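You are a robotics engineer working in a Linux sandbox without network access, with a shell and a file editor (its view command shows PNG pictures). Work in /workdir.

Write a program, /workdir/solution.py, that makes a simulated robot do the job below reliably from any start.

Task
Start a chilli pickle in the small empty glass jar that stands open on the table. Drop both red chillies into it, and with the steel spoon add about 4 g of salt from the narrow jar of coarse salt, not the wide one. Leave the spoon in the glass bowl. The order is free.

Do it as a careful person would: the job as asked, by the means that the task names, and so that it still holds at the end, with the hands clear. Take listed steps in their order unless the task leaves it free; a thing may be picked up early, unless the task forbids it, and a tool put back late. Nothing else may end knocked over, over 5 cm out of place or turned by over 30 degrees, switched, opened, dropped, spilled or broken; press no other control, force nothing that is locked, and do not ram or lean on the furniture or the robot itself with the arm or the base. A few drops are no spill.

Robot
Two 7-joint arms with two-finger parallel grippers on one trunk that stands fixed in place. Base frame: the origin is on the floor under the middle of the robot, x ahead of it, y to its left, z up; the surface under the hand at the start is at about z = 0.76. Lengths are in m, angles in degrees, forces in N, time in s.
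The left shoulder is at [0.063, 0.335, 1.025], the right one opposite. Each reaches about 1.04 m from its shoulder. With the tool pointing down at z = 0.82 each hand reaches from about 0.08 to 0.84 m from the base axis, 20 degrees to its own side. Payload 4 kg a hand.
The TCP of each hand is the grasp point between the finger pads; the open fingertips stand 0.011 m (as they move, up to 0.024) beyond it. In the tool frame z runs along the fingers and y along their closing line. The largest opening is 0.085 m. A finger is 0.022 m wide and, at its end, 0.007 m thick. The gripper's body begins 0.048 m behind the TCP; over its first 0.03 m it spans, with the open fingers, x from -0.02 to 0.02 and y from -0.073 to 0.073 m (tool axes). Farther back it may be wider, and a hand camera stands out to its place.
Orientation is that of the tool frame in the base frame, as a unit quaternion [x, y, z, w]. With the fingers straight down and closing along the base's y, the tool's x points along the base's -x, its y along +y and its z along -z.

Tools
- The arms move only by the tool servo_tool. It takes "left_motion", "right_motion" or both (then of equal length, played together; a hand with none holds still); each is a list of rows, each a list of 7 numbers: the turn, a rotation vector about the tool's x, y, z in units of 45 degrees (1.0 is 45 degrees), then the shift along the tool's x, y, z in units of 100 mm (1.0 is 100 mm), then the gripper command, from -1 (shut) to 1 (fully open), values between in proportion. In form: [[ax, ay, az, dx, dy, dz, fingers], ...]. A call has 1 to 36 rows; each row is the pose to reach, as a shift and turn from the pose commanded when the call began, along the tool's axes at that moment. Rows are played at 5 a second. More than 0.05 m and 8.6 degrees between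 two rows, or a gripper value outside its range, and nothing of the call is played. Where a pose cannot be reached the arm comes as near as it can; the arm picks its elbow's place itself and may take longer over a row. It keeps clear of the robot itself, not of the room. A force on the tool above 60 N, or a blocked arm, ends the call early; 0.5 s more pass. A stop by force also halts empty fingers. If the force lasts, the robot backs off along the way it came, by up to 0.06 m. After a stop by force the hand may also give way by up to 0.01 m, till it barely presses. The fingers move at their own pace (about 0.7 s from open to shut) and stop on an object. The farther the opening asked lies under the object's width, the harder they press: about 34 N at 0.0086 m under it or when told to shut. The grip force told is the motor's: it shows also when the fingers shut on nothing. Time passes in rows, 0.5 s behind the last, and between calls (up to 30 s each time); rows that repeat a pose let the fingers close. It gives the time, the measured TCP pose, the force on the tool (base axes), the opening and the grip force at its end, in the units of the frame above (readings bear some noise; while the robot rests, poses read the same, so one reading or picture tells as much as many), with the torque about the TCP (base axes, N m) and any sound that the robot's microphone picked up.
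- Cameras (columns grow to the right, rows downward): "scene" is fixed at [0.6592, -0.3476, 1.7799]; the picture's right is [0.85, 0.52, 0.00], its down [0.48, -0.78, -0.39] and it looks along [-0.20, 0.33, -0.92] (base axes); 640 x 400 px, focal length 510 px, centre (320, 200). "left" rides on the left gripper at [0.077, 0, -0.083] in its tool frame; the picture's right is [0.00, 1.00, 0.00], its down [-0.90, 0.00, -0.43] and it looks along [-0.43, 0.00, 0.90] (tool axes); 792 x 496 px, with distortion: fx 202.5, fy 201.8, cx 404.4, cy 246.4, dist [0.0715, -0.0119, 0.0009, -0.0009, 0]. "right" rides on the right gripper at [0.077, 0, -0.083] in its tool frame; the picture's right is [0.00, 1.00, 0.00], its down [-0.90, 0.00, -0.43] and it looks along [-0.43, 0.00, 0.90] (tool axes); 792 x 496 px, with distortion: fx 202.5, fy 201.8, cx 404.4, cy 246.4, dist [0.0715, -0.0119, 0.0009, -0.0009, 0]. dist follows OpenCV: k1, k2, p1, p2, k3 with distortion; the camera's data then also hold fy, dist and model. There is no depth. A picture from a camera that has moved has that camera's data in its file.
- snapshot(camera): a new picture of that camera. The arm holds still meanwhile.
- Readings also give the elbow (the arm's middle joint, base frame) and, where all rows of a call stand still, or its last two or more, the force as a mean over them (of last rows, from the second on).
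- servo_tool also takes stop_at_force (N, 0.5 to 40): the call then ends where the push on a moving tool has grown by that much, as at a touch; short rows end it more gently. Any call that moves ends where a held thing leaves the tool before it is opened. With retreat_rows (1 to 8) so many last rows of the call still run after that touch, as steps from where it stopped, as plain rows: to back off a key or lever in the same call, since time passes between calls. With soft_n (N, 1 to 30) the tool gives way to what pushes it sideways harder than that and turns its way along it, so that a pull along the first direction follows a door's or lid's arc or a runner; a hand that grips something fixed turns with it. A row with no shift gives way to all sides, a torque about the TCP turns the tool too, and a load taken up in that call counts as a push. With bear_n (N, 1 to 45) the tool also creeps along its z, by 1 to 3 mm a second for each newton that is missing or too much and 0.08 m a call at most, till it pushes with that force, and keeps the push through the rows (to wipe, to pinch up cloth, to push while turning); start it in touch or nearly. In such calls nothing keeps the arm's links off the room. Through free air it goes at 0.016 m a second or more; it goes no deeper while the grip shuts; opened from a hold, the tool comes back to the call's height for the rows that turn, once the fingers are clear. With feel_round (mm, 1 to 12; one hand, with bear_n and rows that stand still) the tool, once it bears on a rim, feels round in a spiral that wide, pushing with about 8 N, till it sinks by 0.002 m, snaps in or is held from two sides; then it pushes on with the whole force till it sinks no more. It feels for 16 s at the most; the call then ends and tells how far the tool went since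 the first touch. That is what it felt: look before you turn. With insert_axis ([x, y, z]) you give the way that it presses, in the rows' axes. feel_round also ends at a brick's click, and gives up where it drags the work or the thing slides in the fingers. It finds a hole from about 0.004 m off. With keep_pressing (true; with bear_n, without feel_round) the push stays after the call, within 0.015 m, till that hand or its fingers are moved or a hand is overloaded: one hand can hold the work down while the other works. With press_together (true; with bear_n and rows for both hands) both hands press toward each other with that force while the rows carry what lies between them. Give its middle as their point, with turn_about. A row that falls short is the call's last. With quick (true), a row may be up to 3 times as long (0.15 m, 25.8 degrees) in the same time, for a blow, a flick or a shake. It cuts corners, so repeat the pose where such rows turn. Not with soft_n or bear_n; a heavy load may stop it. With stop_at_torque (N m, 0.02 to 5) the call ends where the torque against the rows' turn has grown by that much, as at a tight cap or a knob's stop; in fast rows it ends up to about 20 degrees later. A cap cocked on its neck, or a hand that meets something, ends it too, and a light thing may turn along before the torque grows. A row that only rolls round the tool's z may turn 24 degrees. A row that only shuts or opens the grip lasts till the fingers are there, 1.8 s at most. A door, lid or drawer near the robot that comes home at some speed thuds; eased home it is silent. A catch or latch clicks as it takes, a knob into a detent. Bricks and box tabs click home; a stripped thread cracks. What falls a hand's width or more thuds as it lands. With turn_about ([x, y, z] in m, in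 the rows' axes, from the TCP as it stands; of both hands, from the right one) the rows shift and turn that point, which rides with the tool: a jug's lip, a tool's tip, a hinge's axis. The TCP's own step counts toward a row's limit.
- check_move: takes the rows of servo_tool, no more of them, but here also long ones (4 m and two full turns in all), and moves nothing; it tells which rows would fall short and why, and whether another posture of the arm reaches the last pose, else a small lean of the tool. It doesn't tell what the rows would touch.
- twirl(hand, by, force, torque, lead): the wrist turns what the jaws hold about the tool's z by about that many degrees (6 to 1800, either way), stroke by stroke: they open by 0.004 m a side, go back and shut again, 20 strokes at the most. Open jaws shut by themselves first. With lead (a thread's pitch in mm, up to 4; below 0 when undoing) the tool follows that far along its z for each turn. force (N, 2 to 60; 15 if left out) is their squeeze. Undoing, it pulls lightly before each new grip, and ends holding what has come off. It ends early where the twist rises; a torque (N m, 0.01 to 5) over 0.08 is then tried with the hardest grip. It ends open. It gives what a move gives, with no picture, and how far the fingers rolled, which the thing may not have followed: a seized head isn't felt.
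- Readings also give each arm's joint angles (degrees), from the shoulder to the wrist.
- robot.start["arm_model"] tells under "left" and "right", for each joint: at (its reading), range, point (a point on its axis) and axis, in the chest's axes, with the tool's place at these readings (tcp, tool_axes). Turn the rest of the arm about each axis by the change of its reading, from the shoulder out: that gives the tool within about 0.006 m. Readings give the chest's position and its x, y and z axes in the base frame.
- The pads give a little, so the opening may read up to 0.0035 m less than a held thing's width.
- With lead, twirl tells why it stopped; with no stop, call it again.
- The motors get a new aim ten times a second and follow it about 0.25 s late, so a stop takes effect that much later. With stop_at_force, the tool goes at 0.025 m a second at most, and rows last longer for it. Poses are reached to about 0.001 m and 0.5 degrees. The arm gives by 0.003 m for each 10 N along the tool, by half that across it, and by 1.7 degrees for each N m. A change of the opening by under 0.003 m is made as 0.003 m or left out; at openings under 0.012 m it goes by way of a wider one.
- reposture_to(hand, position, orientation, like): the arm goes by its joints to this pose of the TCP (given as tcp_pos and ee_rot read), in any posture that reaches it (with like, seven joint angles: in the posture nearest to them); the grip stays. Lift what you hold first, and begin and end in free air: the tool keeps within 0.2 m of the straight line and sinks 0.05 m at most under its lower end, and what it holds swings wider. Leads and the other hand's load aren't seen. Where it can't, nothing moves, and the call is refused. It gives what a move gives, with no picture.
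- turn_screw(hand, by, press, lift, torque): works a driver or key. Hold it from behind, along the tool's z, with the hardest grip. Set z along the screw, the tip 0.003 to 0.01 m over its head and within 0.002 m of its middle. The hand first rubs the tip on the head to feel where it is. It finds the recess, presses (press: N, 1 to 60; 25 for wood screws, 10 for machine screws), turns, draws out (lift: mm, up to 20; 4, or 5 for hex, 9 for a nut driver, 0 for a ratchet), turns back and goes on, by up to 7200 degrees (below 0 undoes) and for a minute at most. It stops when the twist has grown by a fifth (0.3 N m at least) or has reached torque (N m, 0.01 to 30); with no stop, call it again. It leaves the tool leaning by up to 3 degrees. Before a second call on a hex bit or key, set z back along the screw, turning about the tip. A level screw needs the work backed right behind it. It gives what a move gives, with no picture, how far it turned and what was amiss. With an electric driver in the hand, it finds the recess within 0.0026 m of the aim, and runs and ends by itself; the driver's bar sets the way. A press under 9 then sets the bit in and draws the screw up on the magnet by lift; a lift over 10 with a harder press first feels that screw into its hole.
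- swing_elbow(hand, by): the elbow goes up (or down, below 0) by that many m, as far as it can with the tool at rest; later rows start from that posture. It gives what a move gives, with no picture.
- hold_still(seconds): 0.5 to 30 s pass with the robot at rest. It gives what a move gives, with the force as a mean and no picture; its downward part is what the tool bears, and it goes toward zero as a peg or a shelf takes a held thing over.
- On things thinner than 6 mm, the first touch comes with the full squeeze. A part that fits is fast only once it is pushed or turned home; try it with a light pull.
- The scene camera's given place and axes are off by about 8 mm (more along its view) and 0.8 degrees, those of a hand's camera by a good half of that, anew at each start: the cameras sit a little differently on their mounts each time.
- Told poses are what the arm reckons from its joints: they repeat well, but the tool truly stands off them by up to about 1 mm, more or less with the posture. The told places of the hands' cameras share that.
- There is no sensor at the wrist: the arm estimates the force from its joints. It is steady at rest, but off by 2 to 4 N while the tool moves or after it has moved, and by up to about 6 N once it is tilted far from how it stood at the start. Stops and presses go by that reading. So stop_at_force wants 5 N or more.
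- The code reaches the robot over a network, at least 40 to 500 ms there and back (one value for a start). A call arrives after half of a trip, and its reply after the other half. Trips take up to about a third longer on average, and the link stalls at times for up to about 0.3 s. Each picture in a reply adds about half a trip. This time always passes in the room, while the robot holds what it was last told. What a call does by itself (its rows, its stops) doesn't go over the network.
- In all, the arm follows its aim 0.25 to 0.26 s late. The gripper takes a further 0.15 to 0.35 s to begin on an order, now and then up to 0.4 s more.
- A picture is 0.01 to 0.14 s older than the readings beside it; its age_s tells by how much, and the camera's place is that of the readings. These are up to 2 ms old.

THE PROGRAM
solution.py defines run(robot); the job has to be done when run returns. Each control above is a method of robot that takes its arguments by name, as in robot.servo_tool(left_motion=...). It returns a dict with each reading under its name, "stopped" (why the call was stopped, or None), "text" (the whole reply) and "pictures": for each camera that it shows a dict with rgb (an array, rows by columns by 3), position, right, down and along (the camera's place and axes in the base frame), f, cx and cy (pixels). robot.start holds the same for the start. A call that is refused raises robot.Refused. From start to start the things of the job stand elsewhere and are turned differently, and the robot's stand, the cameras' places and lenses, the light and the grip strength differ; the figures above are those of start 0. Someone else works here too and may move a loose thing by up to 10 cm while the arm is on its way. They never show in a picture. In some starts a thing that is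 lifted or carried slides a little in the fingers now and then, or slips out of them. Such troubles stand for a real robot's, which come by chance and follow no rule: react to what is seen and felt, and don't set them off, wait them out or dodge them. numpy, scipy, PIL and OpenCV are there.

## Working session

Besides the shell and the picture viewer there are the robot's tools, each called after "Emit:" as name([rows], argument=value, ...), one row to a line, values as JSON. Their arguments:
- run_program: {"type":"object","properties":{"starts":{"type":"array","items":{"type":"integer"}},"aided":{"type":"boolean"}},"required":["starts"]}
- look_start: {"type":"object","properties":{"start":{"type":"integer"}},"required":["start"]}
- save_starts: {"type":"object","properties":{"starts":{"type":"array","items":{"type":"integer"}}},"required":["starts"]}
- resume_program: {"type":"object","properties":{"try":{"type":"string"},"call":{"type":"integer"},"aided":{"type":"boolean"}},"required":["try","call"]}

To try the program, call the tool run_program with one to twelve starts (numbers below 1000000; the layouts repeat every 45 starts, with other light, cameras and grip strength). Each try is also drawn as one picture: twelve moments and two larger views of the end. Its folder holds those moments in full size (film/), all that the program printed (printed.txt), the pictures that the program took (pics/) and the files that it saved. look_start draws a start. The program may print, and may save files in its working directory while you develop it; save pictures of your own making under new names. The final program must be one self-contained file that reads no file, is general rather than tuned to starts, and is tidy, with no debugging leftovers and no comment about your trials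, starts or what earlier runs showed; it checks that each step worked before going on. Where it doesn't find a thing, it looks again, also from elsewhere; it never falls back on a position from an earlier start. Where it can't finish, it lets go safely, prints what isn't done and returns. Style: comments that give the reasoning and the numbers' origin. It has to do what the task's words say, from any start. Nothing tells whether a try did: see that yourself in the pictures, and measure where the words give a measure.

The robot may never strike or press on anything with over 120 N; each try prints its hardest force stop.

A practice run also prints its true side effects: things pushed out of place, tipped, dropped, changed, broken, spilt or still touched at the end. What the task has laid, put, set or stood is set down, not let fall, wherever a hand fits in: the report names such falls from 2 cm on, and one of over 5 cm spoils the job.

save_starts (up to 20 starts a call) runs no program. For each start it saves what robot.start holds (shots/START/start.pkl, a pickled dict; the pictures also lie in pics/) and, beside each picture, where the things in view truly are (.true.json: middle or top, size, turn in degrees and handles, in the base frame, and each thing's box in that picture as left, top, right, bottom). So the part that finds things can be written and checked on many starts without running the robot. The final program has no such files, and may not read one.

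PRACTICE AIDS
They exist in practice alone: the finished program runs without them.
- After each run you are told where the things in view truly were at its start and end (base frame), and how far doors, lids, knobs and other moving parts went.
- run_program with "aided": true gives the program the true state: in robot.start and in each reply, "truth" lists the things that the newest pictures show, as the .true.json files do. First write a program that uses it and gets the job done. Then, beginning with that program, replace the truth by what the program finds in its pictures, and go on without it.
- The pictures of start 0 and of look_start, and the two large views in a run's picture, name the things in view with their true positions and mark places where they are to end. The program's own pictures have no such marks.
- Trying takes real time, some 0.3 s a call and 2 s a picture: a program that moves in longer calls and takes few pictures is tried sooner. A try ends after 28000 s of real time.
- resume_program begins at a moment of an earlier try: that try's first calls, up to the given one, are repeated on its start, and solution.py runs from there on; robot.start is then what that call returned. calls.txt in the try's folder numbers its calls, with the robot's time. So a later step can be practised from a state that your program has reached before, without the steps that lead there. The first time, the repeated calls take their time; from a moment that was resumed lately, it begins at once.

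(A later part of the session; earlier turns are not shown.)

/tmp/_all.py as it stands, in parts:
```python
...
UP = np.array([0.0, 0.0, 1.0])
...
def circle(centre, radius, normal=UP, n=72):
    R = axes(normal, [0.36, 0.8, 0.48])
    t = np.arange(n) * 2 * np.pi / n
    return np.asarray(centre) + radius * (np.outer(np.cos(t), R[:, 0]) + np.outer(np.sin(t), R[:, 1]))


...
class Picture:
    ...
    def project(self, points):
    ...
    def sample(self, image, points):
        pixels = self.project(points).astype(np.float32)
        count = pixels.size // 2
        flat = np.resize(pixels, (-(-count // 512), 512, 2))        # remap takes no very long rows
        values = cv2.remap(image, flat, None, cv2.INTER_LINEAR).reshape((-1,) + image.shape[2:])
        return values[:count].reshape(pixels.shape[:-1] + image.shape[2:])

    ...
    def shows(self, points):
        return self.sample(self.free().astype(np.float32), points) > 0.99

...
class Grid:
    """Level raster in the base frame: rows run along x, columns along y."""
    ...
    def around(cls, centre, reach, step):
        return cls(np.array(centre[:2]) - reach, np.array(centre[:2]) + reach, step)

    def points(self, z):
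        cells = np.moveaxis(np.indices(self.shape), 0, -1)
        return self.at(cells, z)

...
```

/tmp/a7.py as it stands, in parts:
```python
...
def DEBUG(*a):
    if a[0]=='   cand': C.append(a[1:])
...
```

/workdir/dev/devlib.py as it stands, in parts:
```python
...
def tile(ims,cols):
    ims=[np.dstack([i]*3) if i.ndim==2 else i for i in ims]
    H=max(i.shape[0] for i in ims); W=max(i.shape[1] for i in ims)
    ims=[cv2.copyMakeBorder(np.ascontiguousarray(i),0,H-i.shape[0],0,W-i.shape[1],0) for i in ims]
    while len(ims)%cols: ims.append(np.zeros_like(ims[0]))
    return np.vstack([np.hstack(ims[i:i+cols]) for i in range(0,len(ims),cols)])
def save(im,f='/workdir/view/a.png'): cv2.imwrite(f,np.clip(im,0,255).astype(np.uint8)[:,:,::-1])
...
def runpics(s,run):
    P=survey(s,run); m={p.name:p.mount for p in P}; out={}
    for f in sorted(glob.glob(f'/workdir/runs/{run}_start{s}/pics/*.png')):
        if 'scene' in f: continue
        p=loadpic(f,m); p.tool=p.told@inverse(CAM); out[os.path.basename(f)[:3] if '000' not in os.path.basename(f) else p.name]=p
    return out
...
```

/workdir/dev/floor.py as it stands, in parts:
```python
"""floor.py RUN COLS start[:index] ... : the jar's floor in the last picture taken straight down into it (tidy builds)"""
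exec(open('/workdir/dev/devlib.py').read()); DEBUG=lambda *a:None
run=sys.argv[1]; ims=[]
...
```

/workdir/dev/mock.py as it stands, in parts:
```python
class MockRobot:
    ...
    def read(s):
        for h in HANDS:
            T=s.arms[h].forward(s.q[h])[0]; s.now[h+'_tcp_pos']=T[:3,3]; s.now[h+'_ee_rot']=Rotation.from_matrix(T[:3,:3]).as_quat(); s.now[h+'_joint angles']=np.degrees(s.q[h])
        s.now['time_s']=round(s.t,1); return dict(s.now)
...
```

View /workdir/view/a.png

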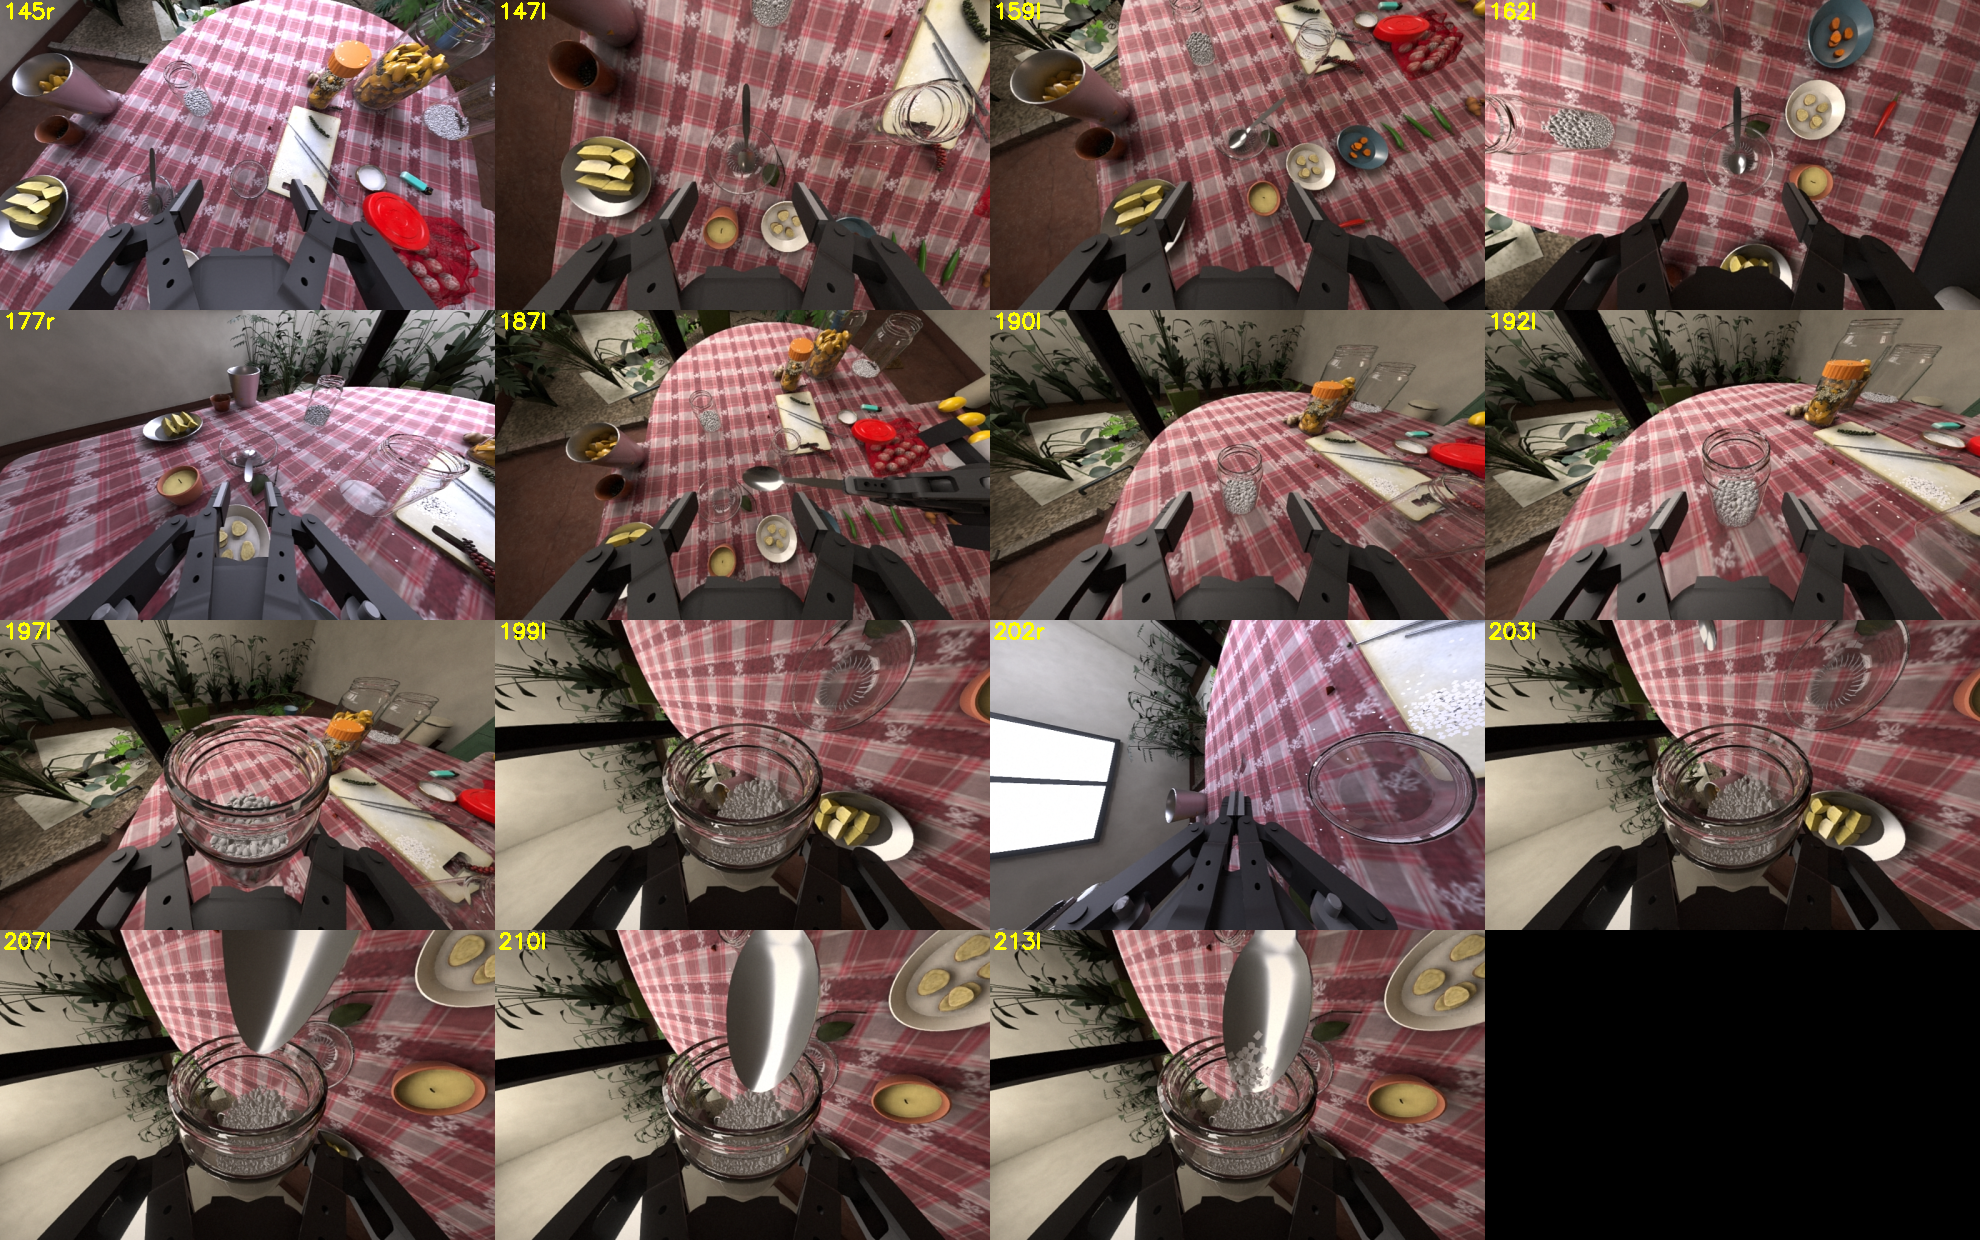

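```bash
cd /workdir && cat > /tmp/sau.py <<'EOF'
exec(open('/workdir/dev/devlib.py').read()); DEBUG=lambda *a:None
P=runpics(92,'035'); ims=[]
c=np.array([0.515,-0.02,0.77])
for n in ['147','159','162','177','187','207','210','245','288']:
    p=P[n]
    pts=Grid.around(c,0.09,0.0005).points(0.77)
    im=cv2.remap(p.rgb,p.project(pts).astype(np.float32),None,cv2.INTER_CUBIC).copy()
    cv2.circle(im,(180,180),3,(0,255,0),-1)
    cv2.putText(im,'%s%s'%(n,p.name[0]),(3,14),0,0.5,(255,255,0),1); ims.append(im)
save(tile(ims,5))
EOF
python3 /tmp/sau.py; sed -n 1,192p src/70_salt.py
```

```text
# ---------------------------------------------------------------- the salt

SALT_WANTED = 4.0
SPOON_BALLS = [(0, 0, z, 0.008) for z in (0.06, 0.08, 0.1)] + [(-0.004, 0, z, 0.017) for z in (0.128, 0.153)]
JAR_TILT = 75               # the salt heaps at about 45 degrees, so it gathers at the low wall and stays in
JAR_ROLL = 50               # about the jar's axis, which brings the left camera over its mouth
UPRIGHT, DRAWN_BACK, JUST_SHORT, OVER_SPOON = range(4)      # the jar's poses at the place of scooping
SHOW = (0.018, 0.006, -10)  # where in the salt jar's mouth the spoon is shown to the left camera
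GRAMS_PER_DEPTH = 500       # each mm that the spoon goes further into the heap loads half a gram


def spoon_at(place, azimuth, dip, roll=0.0):
    """Pose of the spoon with its tip at that place."""
    R = axes(heading(azimuth, dip), UP) @ turn([0, 0, 1], roll)
    return pose(place - R @ SPOON_TIP, R)


def spoon_in_jar(jar, depth, low, slant, roll=0.0):
    """Pose of the spoon in the tilted jar: its tip so deep under the rim and so far from the axis
    toward the low wall, its handle steeper than the axis by slant."""
    axis = jar[:3, 2]
    down = -unit(UP - axis * axis[2])
    return spoon_at(jar[:3, 3] - depth * axis + low * down, azimuth_of(-axis), dip_of(-axis) + slant, roll)


def from_behind(spoon):
    """The right hand looks with its camera on top, rolls, and takes the handle's last 40 mm by its flat
    faces. It closes 2 mm high and 1.5 degrees flatter, so it lifts the spoon and doesn't lever it on the rim."""
    in_line = spoon @ pose((0.002, 0, 0.017), turn([0, 1, 0], 1.5))
    grip = in_line @ BY_THE_FACES
    return [shifted(back(in_line, 0.075), 0.02 * UP), back(grip, 0.05), grip, shifted(back(grip, 0.01), 0.09 * UP)]


class Salter(Keeper):
    """The salt lies 90 mm down in a jar with a mouth of 56 mm, where a spoon can't be levelled. So the
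    left hand tilts that jar toward the spoon in the right hand."""

    def __init__(self, robot):
        super().__init__(robot)
        self.salt = 0.0             # grams in the pickle jar
        self.spooned = 0.0          # grams that were seen on the spoon on their way there
        self.bare = None            # picture of its floor without salt and its place then; () if none was to be had
        self.heap = 0.0655          # depth under the tilted jar's rim at which the spoon meets salt
        self.home = None            # pose in which the salt jar stood
        self.slide = np.zeros(3)    # from there to where it left the table
        self.station = None         # its poses for scooping
        self.jar_fit = 0.34         # least score at which the jar is taken as seen in the hand
        self.spoon = None           # pose of the spoon in the glass bowl, as long as that is known

    # -- the spoon

    def see_spoon(self, pictures):
        spoon, fit = find_leaning_spoon(pictures, self.place("glass bowl"))
        self.spoon = spoon if fit > 0.22 else None
        for along in (0, 0.03) * (fit > 0.22):
            self.room.clear(carry(spoon, (0, 0, along)), 0.035)
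        return self.spoon is not None

    def look_for_spoon(self):
        """The free hands look into the glass bowl, then again from elsewhere."""
        for hand in HANDS:
            self.rise(hand)
        for more, dip in ((0, 50), (35, 35)):
            pictures = []
            for hand in (h for h in HANDS if not self.held[h]):
                pictures.append(self.look_at(hand, "glass bowl", more * (1 if hand == "right" else -1), dip))
                if self.see_spoon(pictures):
                    return
                self.rest(hand)
        raise GiveUp("the spoon is not to be seen in the glass bowl")

    def spoon_still_there(self, hand):
        """A last look before the fingers go to the handle."""
        picture = self.still_there("glass bowl", hand)
        if not picture:
            self.spoon = None
            self.find_again("glass bowl", hand)
        return bool(picture) and self.see_spoon([picture])

    def turn_spoon(self, turns):
        """The left hand, or else the right one, pinches the handle by its edges and turns the spoon round in its
        bowl by one of these (penalty, degrees). It comes from above, or from behind where the bowl is far."""
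        def keys(by, dip, side, swing):
            outward = azimuth_of(-self.spoon[:3, 2])
            z = heading(outward, dip)
            grip = pose(carry(self.spoon, (0, 0, 0.029)) - 0.014 * z, axes(z, side * heading(outward, dip - 90)))
            steps = np.linspace(0, by, 1 + int(np.ceil(abs(by) / swing)))
            arc = [swung(shifted(grip, 0.012 * UP), self.places["glass bowl"], UP, step) for step in steps]
            # From here the bowl shows clear of the fingers.
            view = shifted(back(grip, 0.08), 0.02 * UP - 0.07 * heading(outward) * (side > 0))
            return [view, back(grip, 0.06), grip, *arc,
                    shifted(arc[-1], -0.0115 * UP), shifted(back(arc[-1], 0.05), 0.04 * UP)]

        ways = [(penalty + abs(dip - 70) / 10 + (side < 0), (by, dip, side))
                for penalty, by in turns for dip in (50, 60, 70, 85, 105, 125, 145) for side in (1, -1)]
        options = [(penalty, keys(*way, 30)) for penalty, way in ways]
        hand = "left" if self.rank("left", options, 0.085, ("glass bowl", "right")) else "right"
        self.make_way(OTHER[hand], self.places["glass bowl"])
        index = self.go_best(hand, options, opening=0.085, skip=("glass bowl",))
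        planned = self.spoon
        if not self.spoon_still_there(hand) or gap(planned, self.spoon)[0] > 0.025:
            return
        _, over, grip, *arc, down, away = keys(*ways[index][1], 7.5)
        spoon, self.spoon = self.spoon, None
        self.go(hand, over, opening=0.036, step=0.015)
        self.go(hand, grip, step=0.015)
        self.grasp(hand, "spoon", (0.009, 0.016), inverse(grip) @ spoon, [])
        self.go(hand, arc[0], step=0.006)
        self.go(hand, *arc[1:], swing=8)
        self.go(hand, down, step=0.004)
        self.release(hand, 0.036)
        self.go(hand, away)
        self.spoon = swung(spoon, self.places["glass bowl"], UP, ways[index][1][0])

    def take_spoon(self):
        """The scoop needs the spoon in line with the right hand. Where its handle points away from
        that hand, it is turned first."""
        for _ in range(7):
            if self.spoon is None:
                self.look_for_spoon()
            bowl = self.places["glass bowl"]
            off = wrap(azimuth_of(self.arms["right"].shoulder - bowl) - azimuth_of(-self.spoon[:3, 2]))
            turns = [0] + [wrap(off + more) for more in range(-45, 46, 15)]
            options = [(abs(wrap(by - off)) / 15, from_behind(swung(self.spoon, bowl, UP, by))) for by in turns]
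            ranked = self.rank("right", options, 0.036, ("glass bowl", "left"))
            if not ranked:
                raise GiveUp("the right hand cannot get at the spoon")
            costs = {turns[index]: cost for cost, index, _ in ranked[::-1]}
            if costs.get(0, np.inf) > ranked[0][0] + 8:
                good = sorted(costs, key=costs.get)[:3]
                whole = [(costs[by] + abs(way) / 90, way) for by in good for way in (by, by - 360 * np.sign(by))]
                partly = [(30 + abs(by) * (1 - part) / 4, part * by) for _, by in whole[:2] for part in (0.35, 0.6)]
                self.turn_spoon(whole + partly)
                continue
            self.make_way("left", bowl)
            planned = self.spoon
            self.go_best("right", [(0, from_behind(planned))], opening=0.036, skip=("glass bowl",))
            if self.spoon_still_there("right") and gap(planned, self.spoon)[0] < 0.025:
                spoon, self.spoon = self.spoon, None
                _, near, grip, up = from_behind(spoon)
                self.go("right", near, grip, step=0.015, swing=8.2)
                self.grasp("right", "spoon", (0.0008, 0.004), pose((0, 0, -0.017)) @ inverse(BY_THE_FACES), SPOON_BALLS)
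                self.on_spoon = 0.0
                return self.go("right", up, step=0.02)
        raise GiveUp("the spoon could not be taken")

    def see_held_spoon(self, picture):
        """The handle slides and turns between the pads now and then. Returns whether they still have
        25 mm of it, and it still lies along them."""
        for more in (0, 12, -12, 24, -24):
            guess = swung(self.in_hand["right"], np.array([0, 0, 0.01]), [0, 1, 0], more)
            seen, fit = fit_held_spoon(picture, self.tool("right"), guess)
            if fit > (0.3 if more else 0.22):
                self.hold("right", seen)
                break
        held = self.in_hand["right"]
        return held[2, 3] < 0 and abs(carry(held, (0, 0, 0.025))[0]) < 0.009 and held[2, 2] > np.cos(np.radians(13))

    def show_spoon(self):
        """The right camera cannot see the spoon past its own finger, so the free left hand looks at it."""
        self.rise("right")
        self.go_best("right", [(0, [self.holding("right", spoon_at(np.array([0.64, 0.03, 1.0]), 75, 5))])])
        self.rise("left")
        return all(map(self.see_held_spoon, self.look_from([("left", (0.60, 0.04, 1.07), -10, 45)])))

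    def lay_spoon_down(self):
        """Leans the spoon in the glass bowl, 1 mm over where it will rest and with its tip 4 mm short of
        the far wall, so that it doesn't push the bowl."""
        def options(bowl):
            toward = azimuth_of(self.arms["right"].shoulder - bowl)
            found = []
            for more in range(-45, 46, 15):
                rest = leaning(bowl, np.array([[toward + more, 0, SPOON_OVERHANG + 0.004, 0.001]]))[0]
                grip = self.holding("right", rest)
                found.append((abs(more) / 15, [shifted(back(grip, 0.01), 0.09 * UP), shifted(grip, 0.015 * UP), grip,
                                               back(grip, 0.055), from_behind(rest)[0]]))
            return found

        self.show_spoon()
        self.rest("left")
        index, _ = self.come_to("right", "glass bowl", options, skip=("glass bowl",))
        _, near, grip, *away = options(self.places["glass bowl"])[index][1]
        self.go("right", near, step=0.02)
        self.go("right", grip, step=0.005)
        self.release("right", 0.036)
        self.go("right", *away, step=0.025, swing=8.2)
        self.spoon_still_there("right")

    # -- the salt jar
```

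View /workdir/view/a.png

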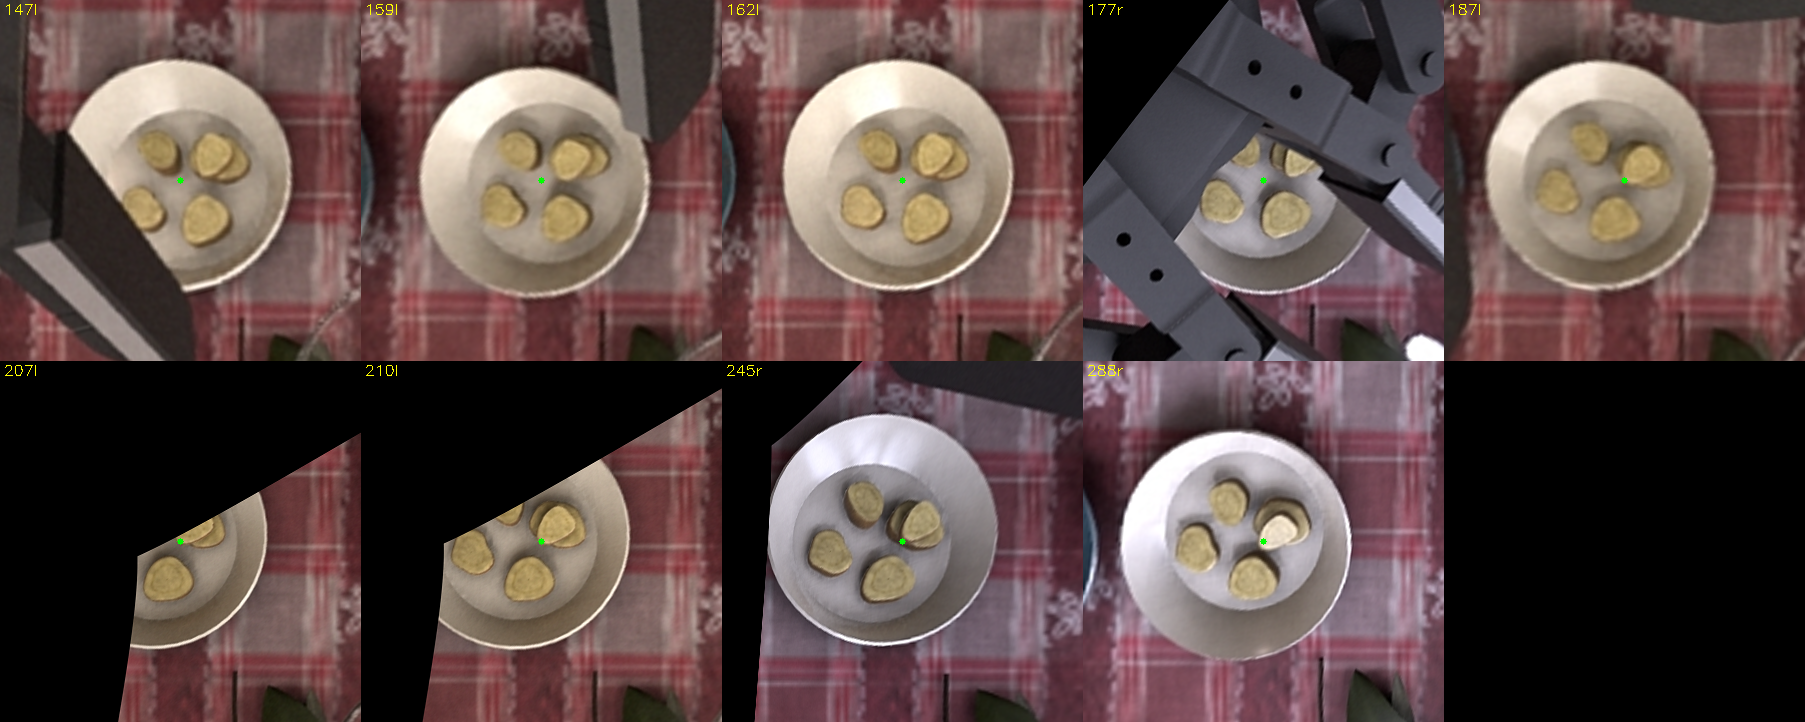

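```bash
cd /workdir && ls runs | tail -50 | tr '\n' ' '; ls shots | tr '\n' ' '; cat dev/devlib.py | head -70; grep -n "HAND_BALLS\|def hand_balls\|BY_THE_FACES" -r src | head; 
```

```text
026_start6 026_start7 026_start9 027_start1 027_start16 027_start18 027_start2 027_start25 027_start3 027_start7 027_start8 028_start49 028_start54 028_start57 028_start62 028_start63 028_start68 028_start71 028_start73 029_start4 030_start4 030_start49 030_start8 031_start30 031_start31 031_start32 031_start33 032_start34 032_start35 032_start36 032_start37 032_start38 032_start39 032_start40 032_start41 033_start42 033_start43 033_start44 034_start46 034_start50 034_start55 034_start89 035_start90 035_start91 035_start92 035_start93 035_start94 035_start95 035_start96 035_start97 0 1 10 11 12 13 14 15 16 17 18 19 2 20 21 22 23 24 25 26 27 28 29 3 4 5 6 7 8 9 import glob,json,os,sys,time,pickle
def loadsrc(upto='99'):
    src=''.join(open(f).read() for f in sorted(glob.glob('/workdir/src/*.py')) if os.path.basename(f)[:2]<=upto)
    open('/tmp/_all.py','w').write(src)
    return compile(src,'/tmp/_all.py','exec')
exec(loadsrc()); np.set_printoptions(suppress=True,linewidth=200); DEBUG=print
def new_mounts(): return {n:np.zeros(6) for n in('left','right','scene')}
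def loadpic(f,mounts,opening=0.085):
    d=json.load(open(f[:-4]+'.json')); d['rgb']=cv2.imread(f)[:,:,::-1].copy(); n=f[:-4].split('_')[-1]
    p=Picture(d,mounts[n],n,None,opening); p.tool=p.told@inverse(CAM); p.file=f; return p
def draw(im,p,pts,col=(0,255,0),sc=1,off=(0,0)):
    for u,v in (p.project(pts)-off+0.5)*sc-0.5:
        if abs(u)<1e4 and abs(v)<1e4: cv2.circle(im,(int(round(u)),int(round(v))),1,col,-1)
def zoom(p,box,sc): 
    x0,y0,x1,y1=box; return cv2.resize(p.rgb[y0:y1,x0:x1],None,fx=sc,fy=sc,interpolation=cv2.INTER_CUBIC)
def tile(ims,cols):
    ims=[np.dstack([i]*3) if i.ndim==2 else i for i in ims]
    H=max(i.shape[0] for i in ims); W=max(i.shape[1] for i in ims)
    ims=[cv2.copyMakeBorder(np.ascontiguousarray(i),0,H-i.shape[0],0,W-i.shape[1],0) for i in ims]
    while len(ims)%cols: ims.append(np.zeros_like(ims[0]))
    return np.vstack([np.hstack(ims[i:i+cols]) for i in range(0,len(ims),cols)])
def save(im,f='/workdir/view/a.png'): cv2.imwrite(f,np.clip(im,0,255).astype(np.uint8)[:,:,::-1])
def truth(s):
    th={}
    for c in ['scene','left','right']:
        for t in json.load(open(f'/workdir/shots/{s}/pics/000_{c}.true.json'))['things']:
            th.setdefault((t['name'],tuple(t['centre'])),t)
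    return list(th.values())
def tfind(s,name): return [t for t in truth(s) if t['name']==name]
def survey(s,run='009'):
    f=f'/workdir/dev/cache_{run}_{s}.pkl'; m=new_mounts()
    pics=[loadpic(x,m) for x in sorted(glob.glob(f'/workdir/runs/{run}_start{s}/pics/*.png')) if 'scene' not in x][:6]
    if os.path.exists(f):
        for k,v in pickle.load(open(f,'rb')).items(): m[k][:]=v
    else:
        t=time.time(); n=calibrate(pics,m); print('cal',s,n,round(time.time()-t,1)); pickle.dump(m,open(f,'wb'))
    return pics
CAM=pose((0.077,0,-0.083),Rotation.from_matrix(np.column_stack([[0,1,0],[-.9026,0,-.4305],[-.4305,0,.9026]])).as_matrix())
def runpics(s,run):
    P=survey(s,run); m={p.name:p.mount for p in P}; out={}
    for f in sorted(glob.glob(f'/workdir/runs/{run}_start{s}/pics/*.png')):
        if 'scene' in f: continue
        p=loadpic(f,m); p.tool=p.told@inverse(CAM); out[os.path.basename(f)[:3] if '000' not in os.path.basename(f) else p.name]=p
    return out
def metapics(s,run):
    """pictures of a run that saved metas.pkl, in the order taken"""
    d=f'/workdir/runs/{run}_start{s}'; M=pickle.load(open(d+'/metas.pkl','rb'))
    files=[f for f in sorted(glob.glob(d+'/pics/*.png')) if 'scene' not in f]; out=[]
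    for k,m in enumerate(M):
        cand=[f for f in files if f.endswith(m['name']+'.png')]
        f=min(cand,key=lambda f:np.linalg.norm(np.array(json.load(open(f[:-4]+'.json'))['position'])-m['told'][:3,3])>1e-6); files.remove(f)
        p=loadpic(f,{m['name']:(m['mount'] if k>5 else [x for x in M if x['name']==m['name']][-1]['mount']).copy()},m['opening']); p.tool=m['tools'][m['name']]; p.m=m; p.tag=m['tag']; p.k=k; p.s=s; out.append(p)
    return out
def _on_level(self, pixels, z):
    T = self.place(); rays = self.bearings(pixels) @ T[:3, :3].T
    return T[:3, 3] + rays * ((z - T[2, 3]) / rays[:, 2])[:, None]
Picture.on_level=_on_level
src/60_job.py:106:            aside = REST[hand] @ BY_THE_FACES if self.held[hand] == "spoon" else REST[hand]
src/70_salt.py:32:    grip = in_line @ BY_THE_FACES
src/70_salt.py:144:                self.grasp("right", "spoon", (0.0008, 0.004), pose((0, 0, -0.017)) @ inverse(BY_THE_FACES), SPOON_BALLS)
src/70_salt.py:345:                options = [(0, [REST["right"] @ BY_THE_FACES] + plan) for plan in plans]
src/45_spoon.py:12:BY_THE_FACES = pose(rotation=turn([0, 0, 1], 90))       # the right tool in the spoon's frame, its camera to the right
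src/45_spoon.py:91:    return poses @ inverse(BY_THE_FACES)
```

```bash
cd /workdir && cat src/30_arms.py
```

```text
# ---------------------------------------------------------------- the arms and what is in their way

class Arm:
    """Kinematics of one arm from the told model. Every method works on a batch of postures."""

    def __init__(self, start, hand):
        model, chest = start["arm_model"][hand], np.array(start["chest position"])
        self.zero, self.limits = np.radians(model["at"]), np.radians(model["range"])
        self.points = np.array(model["point"]) + chest
        self.axes = np.array([unit(a) for a in model["axis"]])
        self.shoulder = self.points[1]
        self.tool = pose(np.array(model["tcp"]) + chest,
                         Rotation.from_matrix(np.array(model["tool_axes"]).T).as_matrix())
        self.twists = np.zeros((7, 4, 4))
        for twist, axis, point in zip(self.twists, self.axes, self.points):
            twist[:3, :3] = np.cross(axis, np.eye(3)).T
            twist[:3, 3] = -np.cross(axis, point)

    def forward(self, q):
        """Tool pose, and a point and the direction of each joint axis."""
        t = (q - self.zero)[..., None, None]
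        links = np.eye(4) + np.sin(t) * self.twists + (1 - np.cos(t)) * (self.twists @ self.twists)
        for i in range(1, 7):
            links[..., i, :, :] = links[..., i - 1, :, :] @ links[..., i, :, :]
        R = links[..., :3, :3]
        return (links[..., 6, :, :] @ self.tool, (R @ self.points[..., None])[..., 0] + links[..., :3, 3],
                (R @ self.axes[..., None])[..., 0])

    def approach(self, q, goal, rounds, frozen=()):
        """Least joint motion toward the goals, which is also how the robot follows its rows.
        Returns the postures and how far they fall short (m; a radian counts as 0.3 m)."""
        for k in range(rounds + 1):
            T, points, directions = self.forward(q)
            spin = Rotation.from_matrix(goal[:, :3, :3] @ T[:, :3, :3].transpose(0, 2, 1)).as_rotvec()
            error = np.hstack([goal[:, :3, 3] - T[:, :3, 3], 0.3 * spin])
            if k == rounds:
                return q, np.linalg.norm(error, axis=1)
            J = np.concatenate([np.cross(directions, T[:, None, :3, 3] - points), 0.3 * directions], 2)
            J[:, list(frozen)] = 0
            step = (J @ np.linalg.solve(J.transpose(0, 2, 1) @ J + 1e-4 * np.eye(6), error[..., None]))[..., 0]
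            step *= np.minimum(1, 0.4 / (np.abs(step).max(1, keepdims=True) + 1e-9))
            q = np.clip(q + step, *self.limits.T)

    def follow(self, q, paths):
        """Postures and shortfalls along paths of tool poses; short paths wait at their end."""
        postures, shortfalls = [], []
        for k in range(max(map(len, paths))):
            q, short = self.approach(q, np.array([p[min(k, len(p) - 1)] for p in paths]), 3)
            postures.append(q)
            shortfalls.append(short)
        return np.stack(postures, 1), np.stack(shortfalls, 1)

    def upright(self, goals):
        """For each goal the two postures with the elbow on top: wrist bent one way or the other."""
        goals = np.repeat(np.array(goals), 2, 0)
        upper, fore, hand = 0.421, 0.314, 0.31          # link lengths, from the told model
        wrist = goals[:, :3, 3] - hand * goals[:, :3, 2] - self.shoulder
        span = np.clip(np.linalg.norm(wrist, axis=1), 0.25, 0.73)
        q = np.zeros((len(goals), 7))
        q[:, 0] = -np.arctan2(wrist[:, 1], wrist[:, 0])
        q[:, 1] = (np.arctan2(np.hypot(wrist[:, 0], wrist[:, 1]), wrist[:, 2])
                   - np.arccos((upper ** 2 + span ** 2 - fore ** 2) / (2 * upper * span)))
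        q[:, 3] = np.arccos((span ** 2 - upper ** 2 - fore ** 2) / (2 * upper * fore))
        # The three wrist joints are Euler angles about their axes as they stand at zero.
        T, _, directions = self.forward(q)
        z, y = directions[:, 4], directions[:, 5]
        y = y - z * np.sum(y * z, 1, keepdims=True)
        B = np.stack([np.cross(y, z), y, z], 2)
        rest = B.transpose(0, 2, 1) @ goals[:, :3, :3] @ T[:, :3, :3].transpose(0, 2, 1) @ B
        side = np.tile([1.0, -1.0], len(goals) // 2)
        q[:, 4] = np.arctan2(side * rest[:, 1, 2], side * rest[:, 0, 2])
        q[:, 5] = side * np.arccos(np.clip(rest[:, 2, 2], -1, 1))
        q[:, 6] = np.arctan2(side * rest[:, 2, 1], -side * rest[:, 2, 0]) * np.sign(np.sum(z * directions[:, 6], 1))
        return self.approach(np.clip(q, *self.limits.T), goals, 6)[0]

    def strain(self, q):
        """Cost of a posture: joints near their ends, the arm nearly stretched, the elbow swung aside."""
        room = np.degrees(np.minimum(q - self.limits[:, 0], self.limits[:, 1] - q))
        stretched = np.maximum(0, 30 - np.degrees(q[..., 3])) / 20
        return np.sum((np.maximum(0, 14 - room) / 8) ** 2, -1) + stretched ** 2 + (q[..., 2] / 1.3) ** 2

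    def balls(self, q, opening, load):
        """The arm, the hand and its load as balls (x, y, z, radius). The hand's are measured from
        side views: fingers, knuckles, body, the camera, the boxes beside and behind it."""
        half = opening / 2
        hand = [(0, s * y, z, r) for s in (-1, 1) for y, z, r in
                ((half + 0.004, 0.005, 0.011), (half + 0.012, -0.02, 0.014), (0.03 + 0.55 * half, -0.055, 0.02))]
        hand += [(0, 0, -0.078, 0.028), (0, 0, -0.125, 0.039), (0, 0, -0.18, 0.038), (0, 0, -0.24, 0.041),
                 (0.082, 0, -0.097, 0.026), (-0.04, 0, -0.098, 0.022),
                 (0.065, 0.025, -0.152, 0.027), (0.065, -0.025, -0.152, 0.027)]
        hand = np.array(hand + list(load))
        T, points, _ = self.forward(q)
        centres = hand[:, :3] @ np.swapaxes(T[..., :3, :3], -1, -2) + T[..., None, :3, 3]
        shoulder, elbow, wrist = (points[..., i:i + 1, :] for i in (1, 3, 5))
        share = np.array([[0.25], [0.5], [0.75], [1.0]])
        centres = np.concatenate([centres, elbow + share * (wrist - elbow), shoulder + share * (elbow - shoulder)], -2)
        radii = np.concatenate([hand[:, 3], [0.05, 0.05, 0.05, 0.056, 0.055, 0.055, 0.055, 0.062]])
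        return np.concatenate([centres, np.broadcast_to(radii[:, None], centres.shape[:-1] + (1,))], -1)


class Room:
    """What stands on the table: a height map of everything that hides the cloth, and the glass
    things, which hide nothing, as upright cylinders (x, y, radius, top)."""
    UNSEEN = TABLE + 0.125      # where the cloth was not seen, something as tall as the jars may stand

    def __init__(self):
        self.grid = Grid((0.1, -0.8), (1.3, 0.8), 0.005)
        self.heights = np.full(self.grid.shape, self.UNSEEN)
        self.cloth = self.heights == TABLE          # where bare cloth was seen
        self.glass = {}

    def survey(self, pictures):
        """Where two pictures show the same piece of cloth, both lines of sight to it are free.
        The map holds the highest point that no such line passes through."""
        fine = Grid((0.1, -0.8), (1.3, 0.8), 0.0025)
        points = fine.points(TABLE)
        flats, usable = [], []
        for p in pictures:
            flat = blur(p.sample(np.log(p.rgb[..., 1].astype(np.float32) + 12), points), 1.3)
            flats.append(flat - blur(flat, 5))
            usable.append(p.shows(points) & (p.grain(points) < 0.006))
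        cloth = np.zeros((len(pictures),) + fine.shape, np.float32)
        for a, b in itertools.combinations(range(len(pictures)), 2):
            alike = 2 * blur(flats[a] * flats[b], 3) / (blur(flats[a] ** 2 + flats[b] ** 2, 3) + 0.0004)
            same = cv2.morphologyEx(np.uint8((alike > 0.75) & usable[a] & usable[b]), cv2.MORPH_OPEN, np.ones((7, 7)))
            cloth[[a, b]] += same
        levels = np.arange(TABLE + 0.01, self.UNSEEN, 0.01)
        solid = np.ones((len(levels),) + self.grid.shape, bool)
        for layer, z in zip(solid, levels):
            for p, seen in zip(pictures, cloth):
                cells = fine.cell(p.eye + (self.grid.points(z) - p.eye) * (p.eye[2] - TABLE) / (p.eye[2] - z))
                layer &= cv2.remap(seen, np.float32(cells[..., 1]), np.float32(cells[..., 0]), cv2.INTER_NEAREST) == 0
        # What floats was only hidden: a thing stands on the table, and overhangs its foot by 15 mm at most.
        solid = ndimage.binary_opening(solid, np.ones((1, 3, 3)))
        standing = solid & ndimage.maximum_filter(np.logical_and.accumulate(solid), (1, 7, 7))
        self.heights = np.max(np.where(standing, levels[:, None, None] + 0.005, TABLE), 0)
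        self.cloth = self.heights == TABLE

    def clear(self, centre, radius):
        self.heights[np.linalg.norm(self.grid.points(0)[..., :2] - centre[:2], axis=-1) < radius] = TABLE

    def open_up(self, centre, radius):
        """Round a small thing on open cloth, what counts as unseen is the air beyond the table's edge."""
        parts = ndimage.label(self.heights > TABLE)[0]
        unseen = np.isin(parts, parts[self.heights > self.UNSEEN - 0.005])
        self.heights[unseen & (np.linalg.norm(self.grid.points(0)[..., :2] - centre[:2], axis=-1) < radius)] = TABLE

    def height(self, points):
        cells = np.rint(self.grid.cell(points)).astype(int)
        return self.heights[tuple(np.clip(cells[..., k], 0, self.grid.shape[k] - 1) for k in (0, 1))]

    def crowding(self, balls, margin, skip=()):
        """How deep (m) the balls, grown by margin, reach into things, at the worst."""
        centres, radii = balls[..., :3], balls[..., 3] + margin
        worst = np.zeros(radii.shape)
        low = centres[..., 2] - radii < self.UNSEEN
        c, r = centres[low], radii[low]
        deep = np.zeros(len(r))
        underside = np.vstack([-UP, circle(-0.55 * UP, 0.83, n=8)])
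        for direction in underside:
            points = c + r[:, None] * direction
            top = self.height(points)
            deep = np.maximum(deep, np.where(top > TABLE, top, TABLE - margin - 0.006) - points[:, 2])
        deep = np.minimum(deep, 0.012)          # the map is coarse and errs on the tall side
        for name, (x, y, radius, top) in self.glass.items():
            if name not in skip:
                outside = np.hypot(c[:, 0] - x, c[:, 1] - y) - radius
                above = c[:, 2] - top
                away = np.where(np.maximum(outside, above) > 0,
                                np.hypot(np.maximum(outside, 0), np.maximum(above, 0)), np.maximum(outside, above))
                deep = np.maximum(deep, r - away)
        worst[low] = deep
        return worst


class GiveUp(Exception):
    """A step cannot be done; the text says why."""


class Hands:
    """The robot: its readings, its pictures, and moves that are checked against the model first."""

    def __init__(self, robot):
        self.robot, self.now = robot, robot.start
        self.arms = {h: Arm(robot.start, h) for h in HANDS}
        self.aim = {h: self.tool(h) for h in HANDS}
        self.grip = {h: 1.0 for h in HANDS}
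        self.load = {h: [] for h in HANDS}
        self.mounts = {name: np.zeros(6) for name in HANDS}
        self.room = Room()
        self.stop = None            # why the last move was stopped

    def tool(self, hand):
        return pose(self.now[hand + "_tcp_pos"], Rotation.from_quat(self.now[hand + "_ee_rot"]).as_matrix())

    def joints(self, hand):
        return np.radians(self.now[hand + "_joint angles"])

    def opening(self, hand):
        return self.now[hand + "_gripper_width"]

    def picture(self, camera, reply=None):
        reply = reply or self.robot.snapshot(camera=camera)
        return Picture(reply["pictures"][camera], self.mounts[camera], camera, self.tool(camera), self.opening(camera))

    def play(self, hand, path, opening=None, **options):
        """Runs the tool through these poses. Returns whether it got to the last one."""
        if opening is not None:
            self.grip[hand] = float(np.clip(opening / 0.0425 - 1, -1, 1))
        for first in range(0, len(path), 36):
            part = path[first:first + 36]
            steps = [inverse(self.aim[hand]) @ T for T in part]
            rows = [[*map(float, Rotation.from_matrix(S[:3, :3]).as_rotvec() / (np.pi / 4)),
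                     *map(float, S[:3, 3] / 0.1), self.grip[hand]] for S in steps]
            self.now = self.robot.servo_tool(**{hand + "_motion": rows}, **options)
            self.stop = self.now["stopped"]
            if "blocked" in (self.stop or ""):      # the arm swings back to where it was stopped
                self.now = self.robot.hold_still(seconds=1.0)
            distance, angle = gap(part[-1], self.tool(hand))
            while not self.stop and (distance > 0.003 or angle > 1.5):      # near full stretch the arm settles slowly
                DEBUG('   LATE', hand, round(distance, 4), round(angle, 1), self.now['time_s'])
                self.now, before = self.robot.hold_still(seconds=0.5), distance + 0.002 * angle
                distance, angle = gap(part[-1], self.tool(hand))
                if distance + 0.002 * angle > before - 0.0005:
                    break
            # Rows count from the commanded pose, which becomes the measured one after a stop.
            self.aim[hand] = part[-1] if not self.stop and distance < 0.003 and angle < 1.5 else self.tool(hand)
            if self.stop or distance > 0.008 or angle > 3:
                return False
        return True

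    def move(self, hand, *poses, step=0.04, swing=7.5, **options):
        return self.play(hand, route([self.aim[hand], *poses], step, swing), **options)

    def fingers(self, hand, opening):
        """A row that only works the fingers lasts till they are there."""
        self.play(hand, [self.aim[hand]], opening)
        return self.opening(hand)

    def clearance(self, hand, balls, skip=()):
        """For each way, how near (m) the hand and the forearm come to the rest of the robot."""
        other = OTHER[hand]
        # The arms' own posts and the mast between them, as seen in the scene picture.
        fixed = [(x, y, z, 0.05) for x, y in ((0.06, 0.33), (0.06, -0.33), (-0.02, 0)) for z in (0.8, 0.88, 0.96)]
        fixed = np.array(fixed + [(-0.02, 0, z, 0.04) for z in np.arange(1.04, 1.6, 0.08)])
        if other not in skip:
            arm = self.arms[other].balls(self.joints(other), self.opening(other), self.load[other])
            fixed = np.vstack([fixed, arm])
        flat = balls[..., :-4, :].reshape(-1, 4)
        apart = np.sqrt(np.maximum(np.sum(flat[:, :3] ** 2, 1)[:, None] + np.sum(fixed[:, :3] ** 2, 1)
                                   - 2 * flat[:, :3] @ fixed[:, :3].T, 0)) - flat[:, 3:] - fixed[:, 3]
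        return apart.min(1).reshape(len(balls), -1).min(1)

    def costs(self, hand, postures, shortfalls, opening, skip):
        """One number for each way through these postures; over 100 it must not be taken."""
        arm = self.arms[hand]
        balls = arm.balls(postures, opening, self.load[hand])
        apart = self.clearance(hand, balls, skip)
        deep = self.room.crowding(balls, 0.012, skip).max(1)
        jerk = np.degrees(np.abs(np.diff(postures, axis=1, prepend=postures[:, :1]))).max((1, 2))
        return (arm.strain(postures).max(1) + arm.strain(postures[:, -1]) + 1000 * (shortfalls.max(1) > 0.003)
                + np.sum((deep / 0.003) ** 2, 1) + 200 * (deep.max(1) > 0.0121)
                + (np.maximum(0, 0.02 - apart) / 0.003) ** 2 + (np.maximum(0, jerk - 18) / 10) ** 2)

    def postures(self, hand, ways):
        """Postures and shortfalls along each of these ways, from the present posture."""
        return self.arms[hand].follow(np.tile(self.joints(hand), (len(ways), 1)), ways)

    def effort(self, hand, ways, skip):
        return self.costs(hand, *self.postures(hand, ways), self.opening(hand), skip)

    def rank(self, hand, options, opening=None, skip=()):
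        """options are (penalty, key poses). Tries each from the elbow-up postures at its first pose;
        returns (cost, index, posture) of those that can be done, best first."""
        arm = self.arms[hand]
        starts = arm.upright([keys[0] for _, keys in options])
        paths = [[keys[0]] + route(keys, 0.04, 12) for _, keys in options for _ in range(2)]
        cost = self.costs(hand, *arm.follow(starts, paths), opening or self.opening(hand), skip)
        total = cost + np.repeat([penalty for penalty, _ in options], 2)
        return [(total[k], k // 2, starts[k]) for k in np.argsort(total) if cost[k] < 100]

    def reach(self, hand, options, opening=None, skip=(), steady=False, step=0.045, swing=8.0, worse=12):
        """Brings the tool to the first pose of the best option and returns that option's index.
        Ways there are straight or by the joints, and arched more or less; steady allows only
        straight ones, which keep a load level. Where the best way ends worse than the best posture
        by that much, the arm changes its posture instead, if it can."""
        arm, here, q = self.arms[hand], self.aim[hand], self.joints(hand)
        width = opening or self.opening(hand)
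        ranked = self.rank(hand, options, opening, skip)
        if not ranked:
            raise GiveUp("the %s hand has no clear way to the place" % hand)
        ways = []
        for _, index, goal in ranked[:10]:
            first = options[index][1][0]
            shapes = [line(here, first, 0.02, 4)]
            if not steady:
                shapes.append(list(arm.forward(np.linspace(q, goal, 40)[1:-1])[0]) + [first])
            for shape, arch in itertools.product(shapes, (0, 0.06, 0.13)):
                rise = arch * np.minimum(1, 5 * np.minimum(s := np.linspace(0, 1, len(shape) + 1)[1:], 1 - s))
                ways.append((index, thin([here] + [shifted(T, UP * z) for T, z in zip(shape, rise)], step, swing)))
        postures, shortfalls = self.postures(hand, [way for _, way in ways])
        # What the hand is bound for (skip) is kept clear of on the way, unless the hand starts from it.
        cost, careful = (self.costs(hand, postures, shortfalls, width, s) for s in (skip, set(skip) & set(HANDS)))
        # With the elbow raised on arrival, what comes after depends only on which way the wrist is bent.
        after = {(index, goal[5] > 0): total for total, index, goal in ranked}
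        total = np.minimum(careful, 500) + 1000 * (cost >= 100) + [
            after.get((index, end[5] > 0), 1000) + 0.03 * len(way) for (index, way), end in zip(ways, postures[:, -1])]
        index, way = ways[int(np.argmin(total))]
        if total.min() < (1000 if steady else min(ranked[0][0] + worse, 1000)):
            if not self.play(hand, way, opening):
                raise GiveUp("the %s hand did not get through" % hand)
            self.raise_elbow(hand)
            if steady or self.can(hand, options[index][1], skip):
                return index
        elif steady:
            raise GiveUp("the %s hand has no level way to the place" % hand)
        for _, index, goal in ranked[:4]:
            if self.change_posture(hand, options[index][1][0], goal, opening):
                return index
        if worse < 1000:
            return self.reach(hand, options, opening, skip, steady, step, swing, 1000)
        raise GiveUp("the %s arm cannot change its posture" % hand)

    def can(self, hand, keys, skip=()):
        """Whether the tool can go through these poses from the present posture."""
        return self.effort(hand, [route([self.aim[hand], *keys], 0.04, 12)], skip)[0] < 100

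    def raise_elbow(self, hand):
        """Following the tool lets the elbow drift aside, and the more so the further it has drifted."""
        arm = self.arms[hand]
        elbows = arm.forward(np.vstack([arm.upright([self.aim[hand]])[0], self.joints(hand)]))[1][:, 3]
        if elbows[0, 2] - elbows[1, 2] > 0.015:
            self.now = self.robot.swing_elbow(hand=hand, by=float(elbows[0, 2] - elbows[1, 2]))
            DEBUG('   elbow', hand, (elbows[0] - elbows[1]).round(3), np.degrees(self.joints(hand)).round(), gap(self.aim[hand], self.tool(hand)), self.now['time_s'])

    def change_posture(self, hand, target, goal, opening):
        """Goes by the joints, high above everything. The robot refuses a way on which the hand would hang low,
        as it does while the wrist straightens; that is then done in stages, with the shoulder leant back.
        Returns whether there was such a way."""
        arm = self.arms[hand]
        raised, high = (shifted(T, UP * max(0, 1.05 - T[2, 3])) for T in (self.aim[hand], target))
        lifts = [line(self.aim[hand], raised), line(target, high)]
        first, last = arm.follow(np.array([self.joints(hand), goal]), lifts)[0][:, -1]
        direct, staged = np.linspace(first, last, 25), np.linspace(first, last, 25)
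        for _ in range(4):      # a radian of the shoulder lifts the hand by about 0.6 m
            staged[1:-1, 1] -= np.maximum(0, 1.1 - arm.forward(staged[1:-1])[0][:, 2, 3]) / 0.6
        ways = np.array([np.vstack([np.linspace(self.joints(hand), first, 5), way]) for way in (direct, staged)])
        clear = self.clearance(hand, arm.balls(ways, self.opening(hand), self.load[hand])) > 0
        if clear.any() and raised[2, 3] > self.aim[hand][2, 3] + 0.01:
            self.move(hand, raised)
        arrived = clear[0] and self.by_joints(hand, last)
        if clear[1] and not arrived:
            for posture in staged[6::6]:        # a stage that is refused is left out; only the last one counts
                arrived = self.by_joints(hand, posture)
        if not arrived:
            return False
        if not self.move(hand, target, opening=opening):
            raise GiveUp("the %s hand did not get through" % hand)
        return True

    def by_joints(self, hand, posture):
        T = self.arms[hand].forward(posture)[0]
        try:
            self.now = self.robot.reposture_to(hand=hand, position=T[:3, 3].tolist(), like=np.degrees(posture).tolist(),
                                               orientation=Rotation.from_matrix(T[:3, :3]).as_quat().tolist())
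        except self.robot.Refused:
            DEBUG('   REFUSED reposture', hand, np.degrees(self.joints(hand)).round(), np.degrees(posture).round())
            return False
        self.aim[hand] = self.tool(hand)
        DEBUG('   reposture', hand, np.degrees(posture).round(), np.degrees(self.joints(hand)).round(), self.tool(hand)[:3, 3].round(2), self.now['time_s'], self.now['stopped'])
        return True


def thin(poses, step, swing):
    """As few rows as step and swing allow along these poses (the first is left out)."""
    fine = route(poses, step / 4, swing / 4)
    rows, last = [], poses[0]
    for T, following in zip(fine, fine[1:]):
        distance, angle = gap(last, following)
        if distance > step or angle > swing:
            rows.append(last := T)
    return rows + [poses[-1]]
```

```bash
cd /workdir && cat > /tmp/sau3.py <<'EOF'
exec(open('/workdir/dev/devlib.py').read()); DEBUG=lambda *a:None
from multiprocessing import Pool
def one(a):
    run,s=a
    P=runpics(s,run); names=[n for n in P if n.isdigit()]
    # find the saucer on the lattice
    best=None
    for dx in np.arange(-0.1,0.36,0.05):
        for dy in np.arange(-0.3,0.36,0.05):
            c=np.array([0.515+dx,-0.02+dy,0.772]); ring=circle(c,0.047,n=24); out=circle(c-0.012*UP,0.075,n=24); v=[]
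            for p in list(P.values())[:7]:
                if p.shows(ring).all():
                    a_=p.sample(p.rgb.astype(np.float32),ring[None])[0]; b_=p.sample(p.rgb.astype(np.float32),out[None])[0]
                    v.append(np.percentile(a_.min(1),15)/(np.median(b_[:,1])+10))
            if v and (best is None or np.median(v)>best[0]): best=(np.median(v),c)
    c=best[1]; c[2]=0.77
    good=[n for n in P if P[n].shows(circle(c,0.05,n=16)).all() and np.linalg.norm(P[n].eye-c)<0.55 and (P[n].eye-c)[2]>0.6*np.linalg.norm(P[n].eye-c)]
    good=sorted(good,key=lambda n:int(n) if n.isdigit() else 0)
    ims=[]
    for n in ([good[0],good[-1]] if good else []):
        p=P[n]; pts=Grid.around(c,0.08,0.001).points(0.77)
        im=cv2.remap(p.rgb,p.project(pts).astype(np.float32),None,cv2.INTER_CUBIC).copy()
        cv2.circle(im,(80,80),2,(0,255,0),-1)
        cv2.putText(im,'%d:%s/%s'%(s,n,names[-1]),(3,14),0,0.45,(255,255,0),1); ims.append(im)
    return ims
jobs=[('031',s) for s in range(30,34)]+[('032',s) for s in range(34,42)]+[('033',s) for s in range(42,45)]+[('035',s) for s in range(90,98)]
with Pool(4) as pool: r=pool.map(one,jobs)
save(tile([i for x in r for i in x],10))
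EOF
time python3 /tmp/sau3.py | grep -v '^cal'
```

```text
real	0m34.413s
user	1m4.791s
sys	0m2.668s
```

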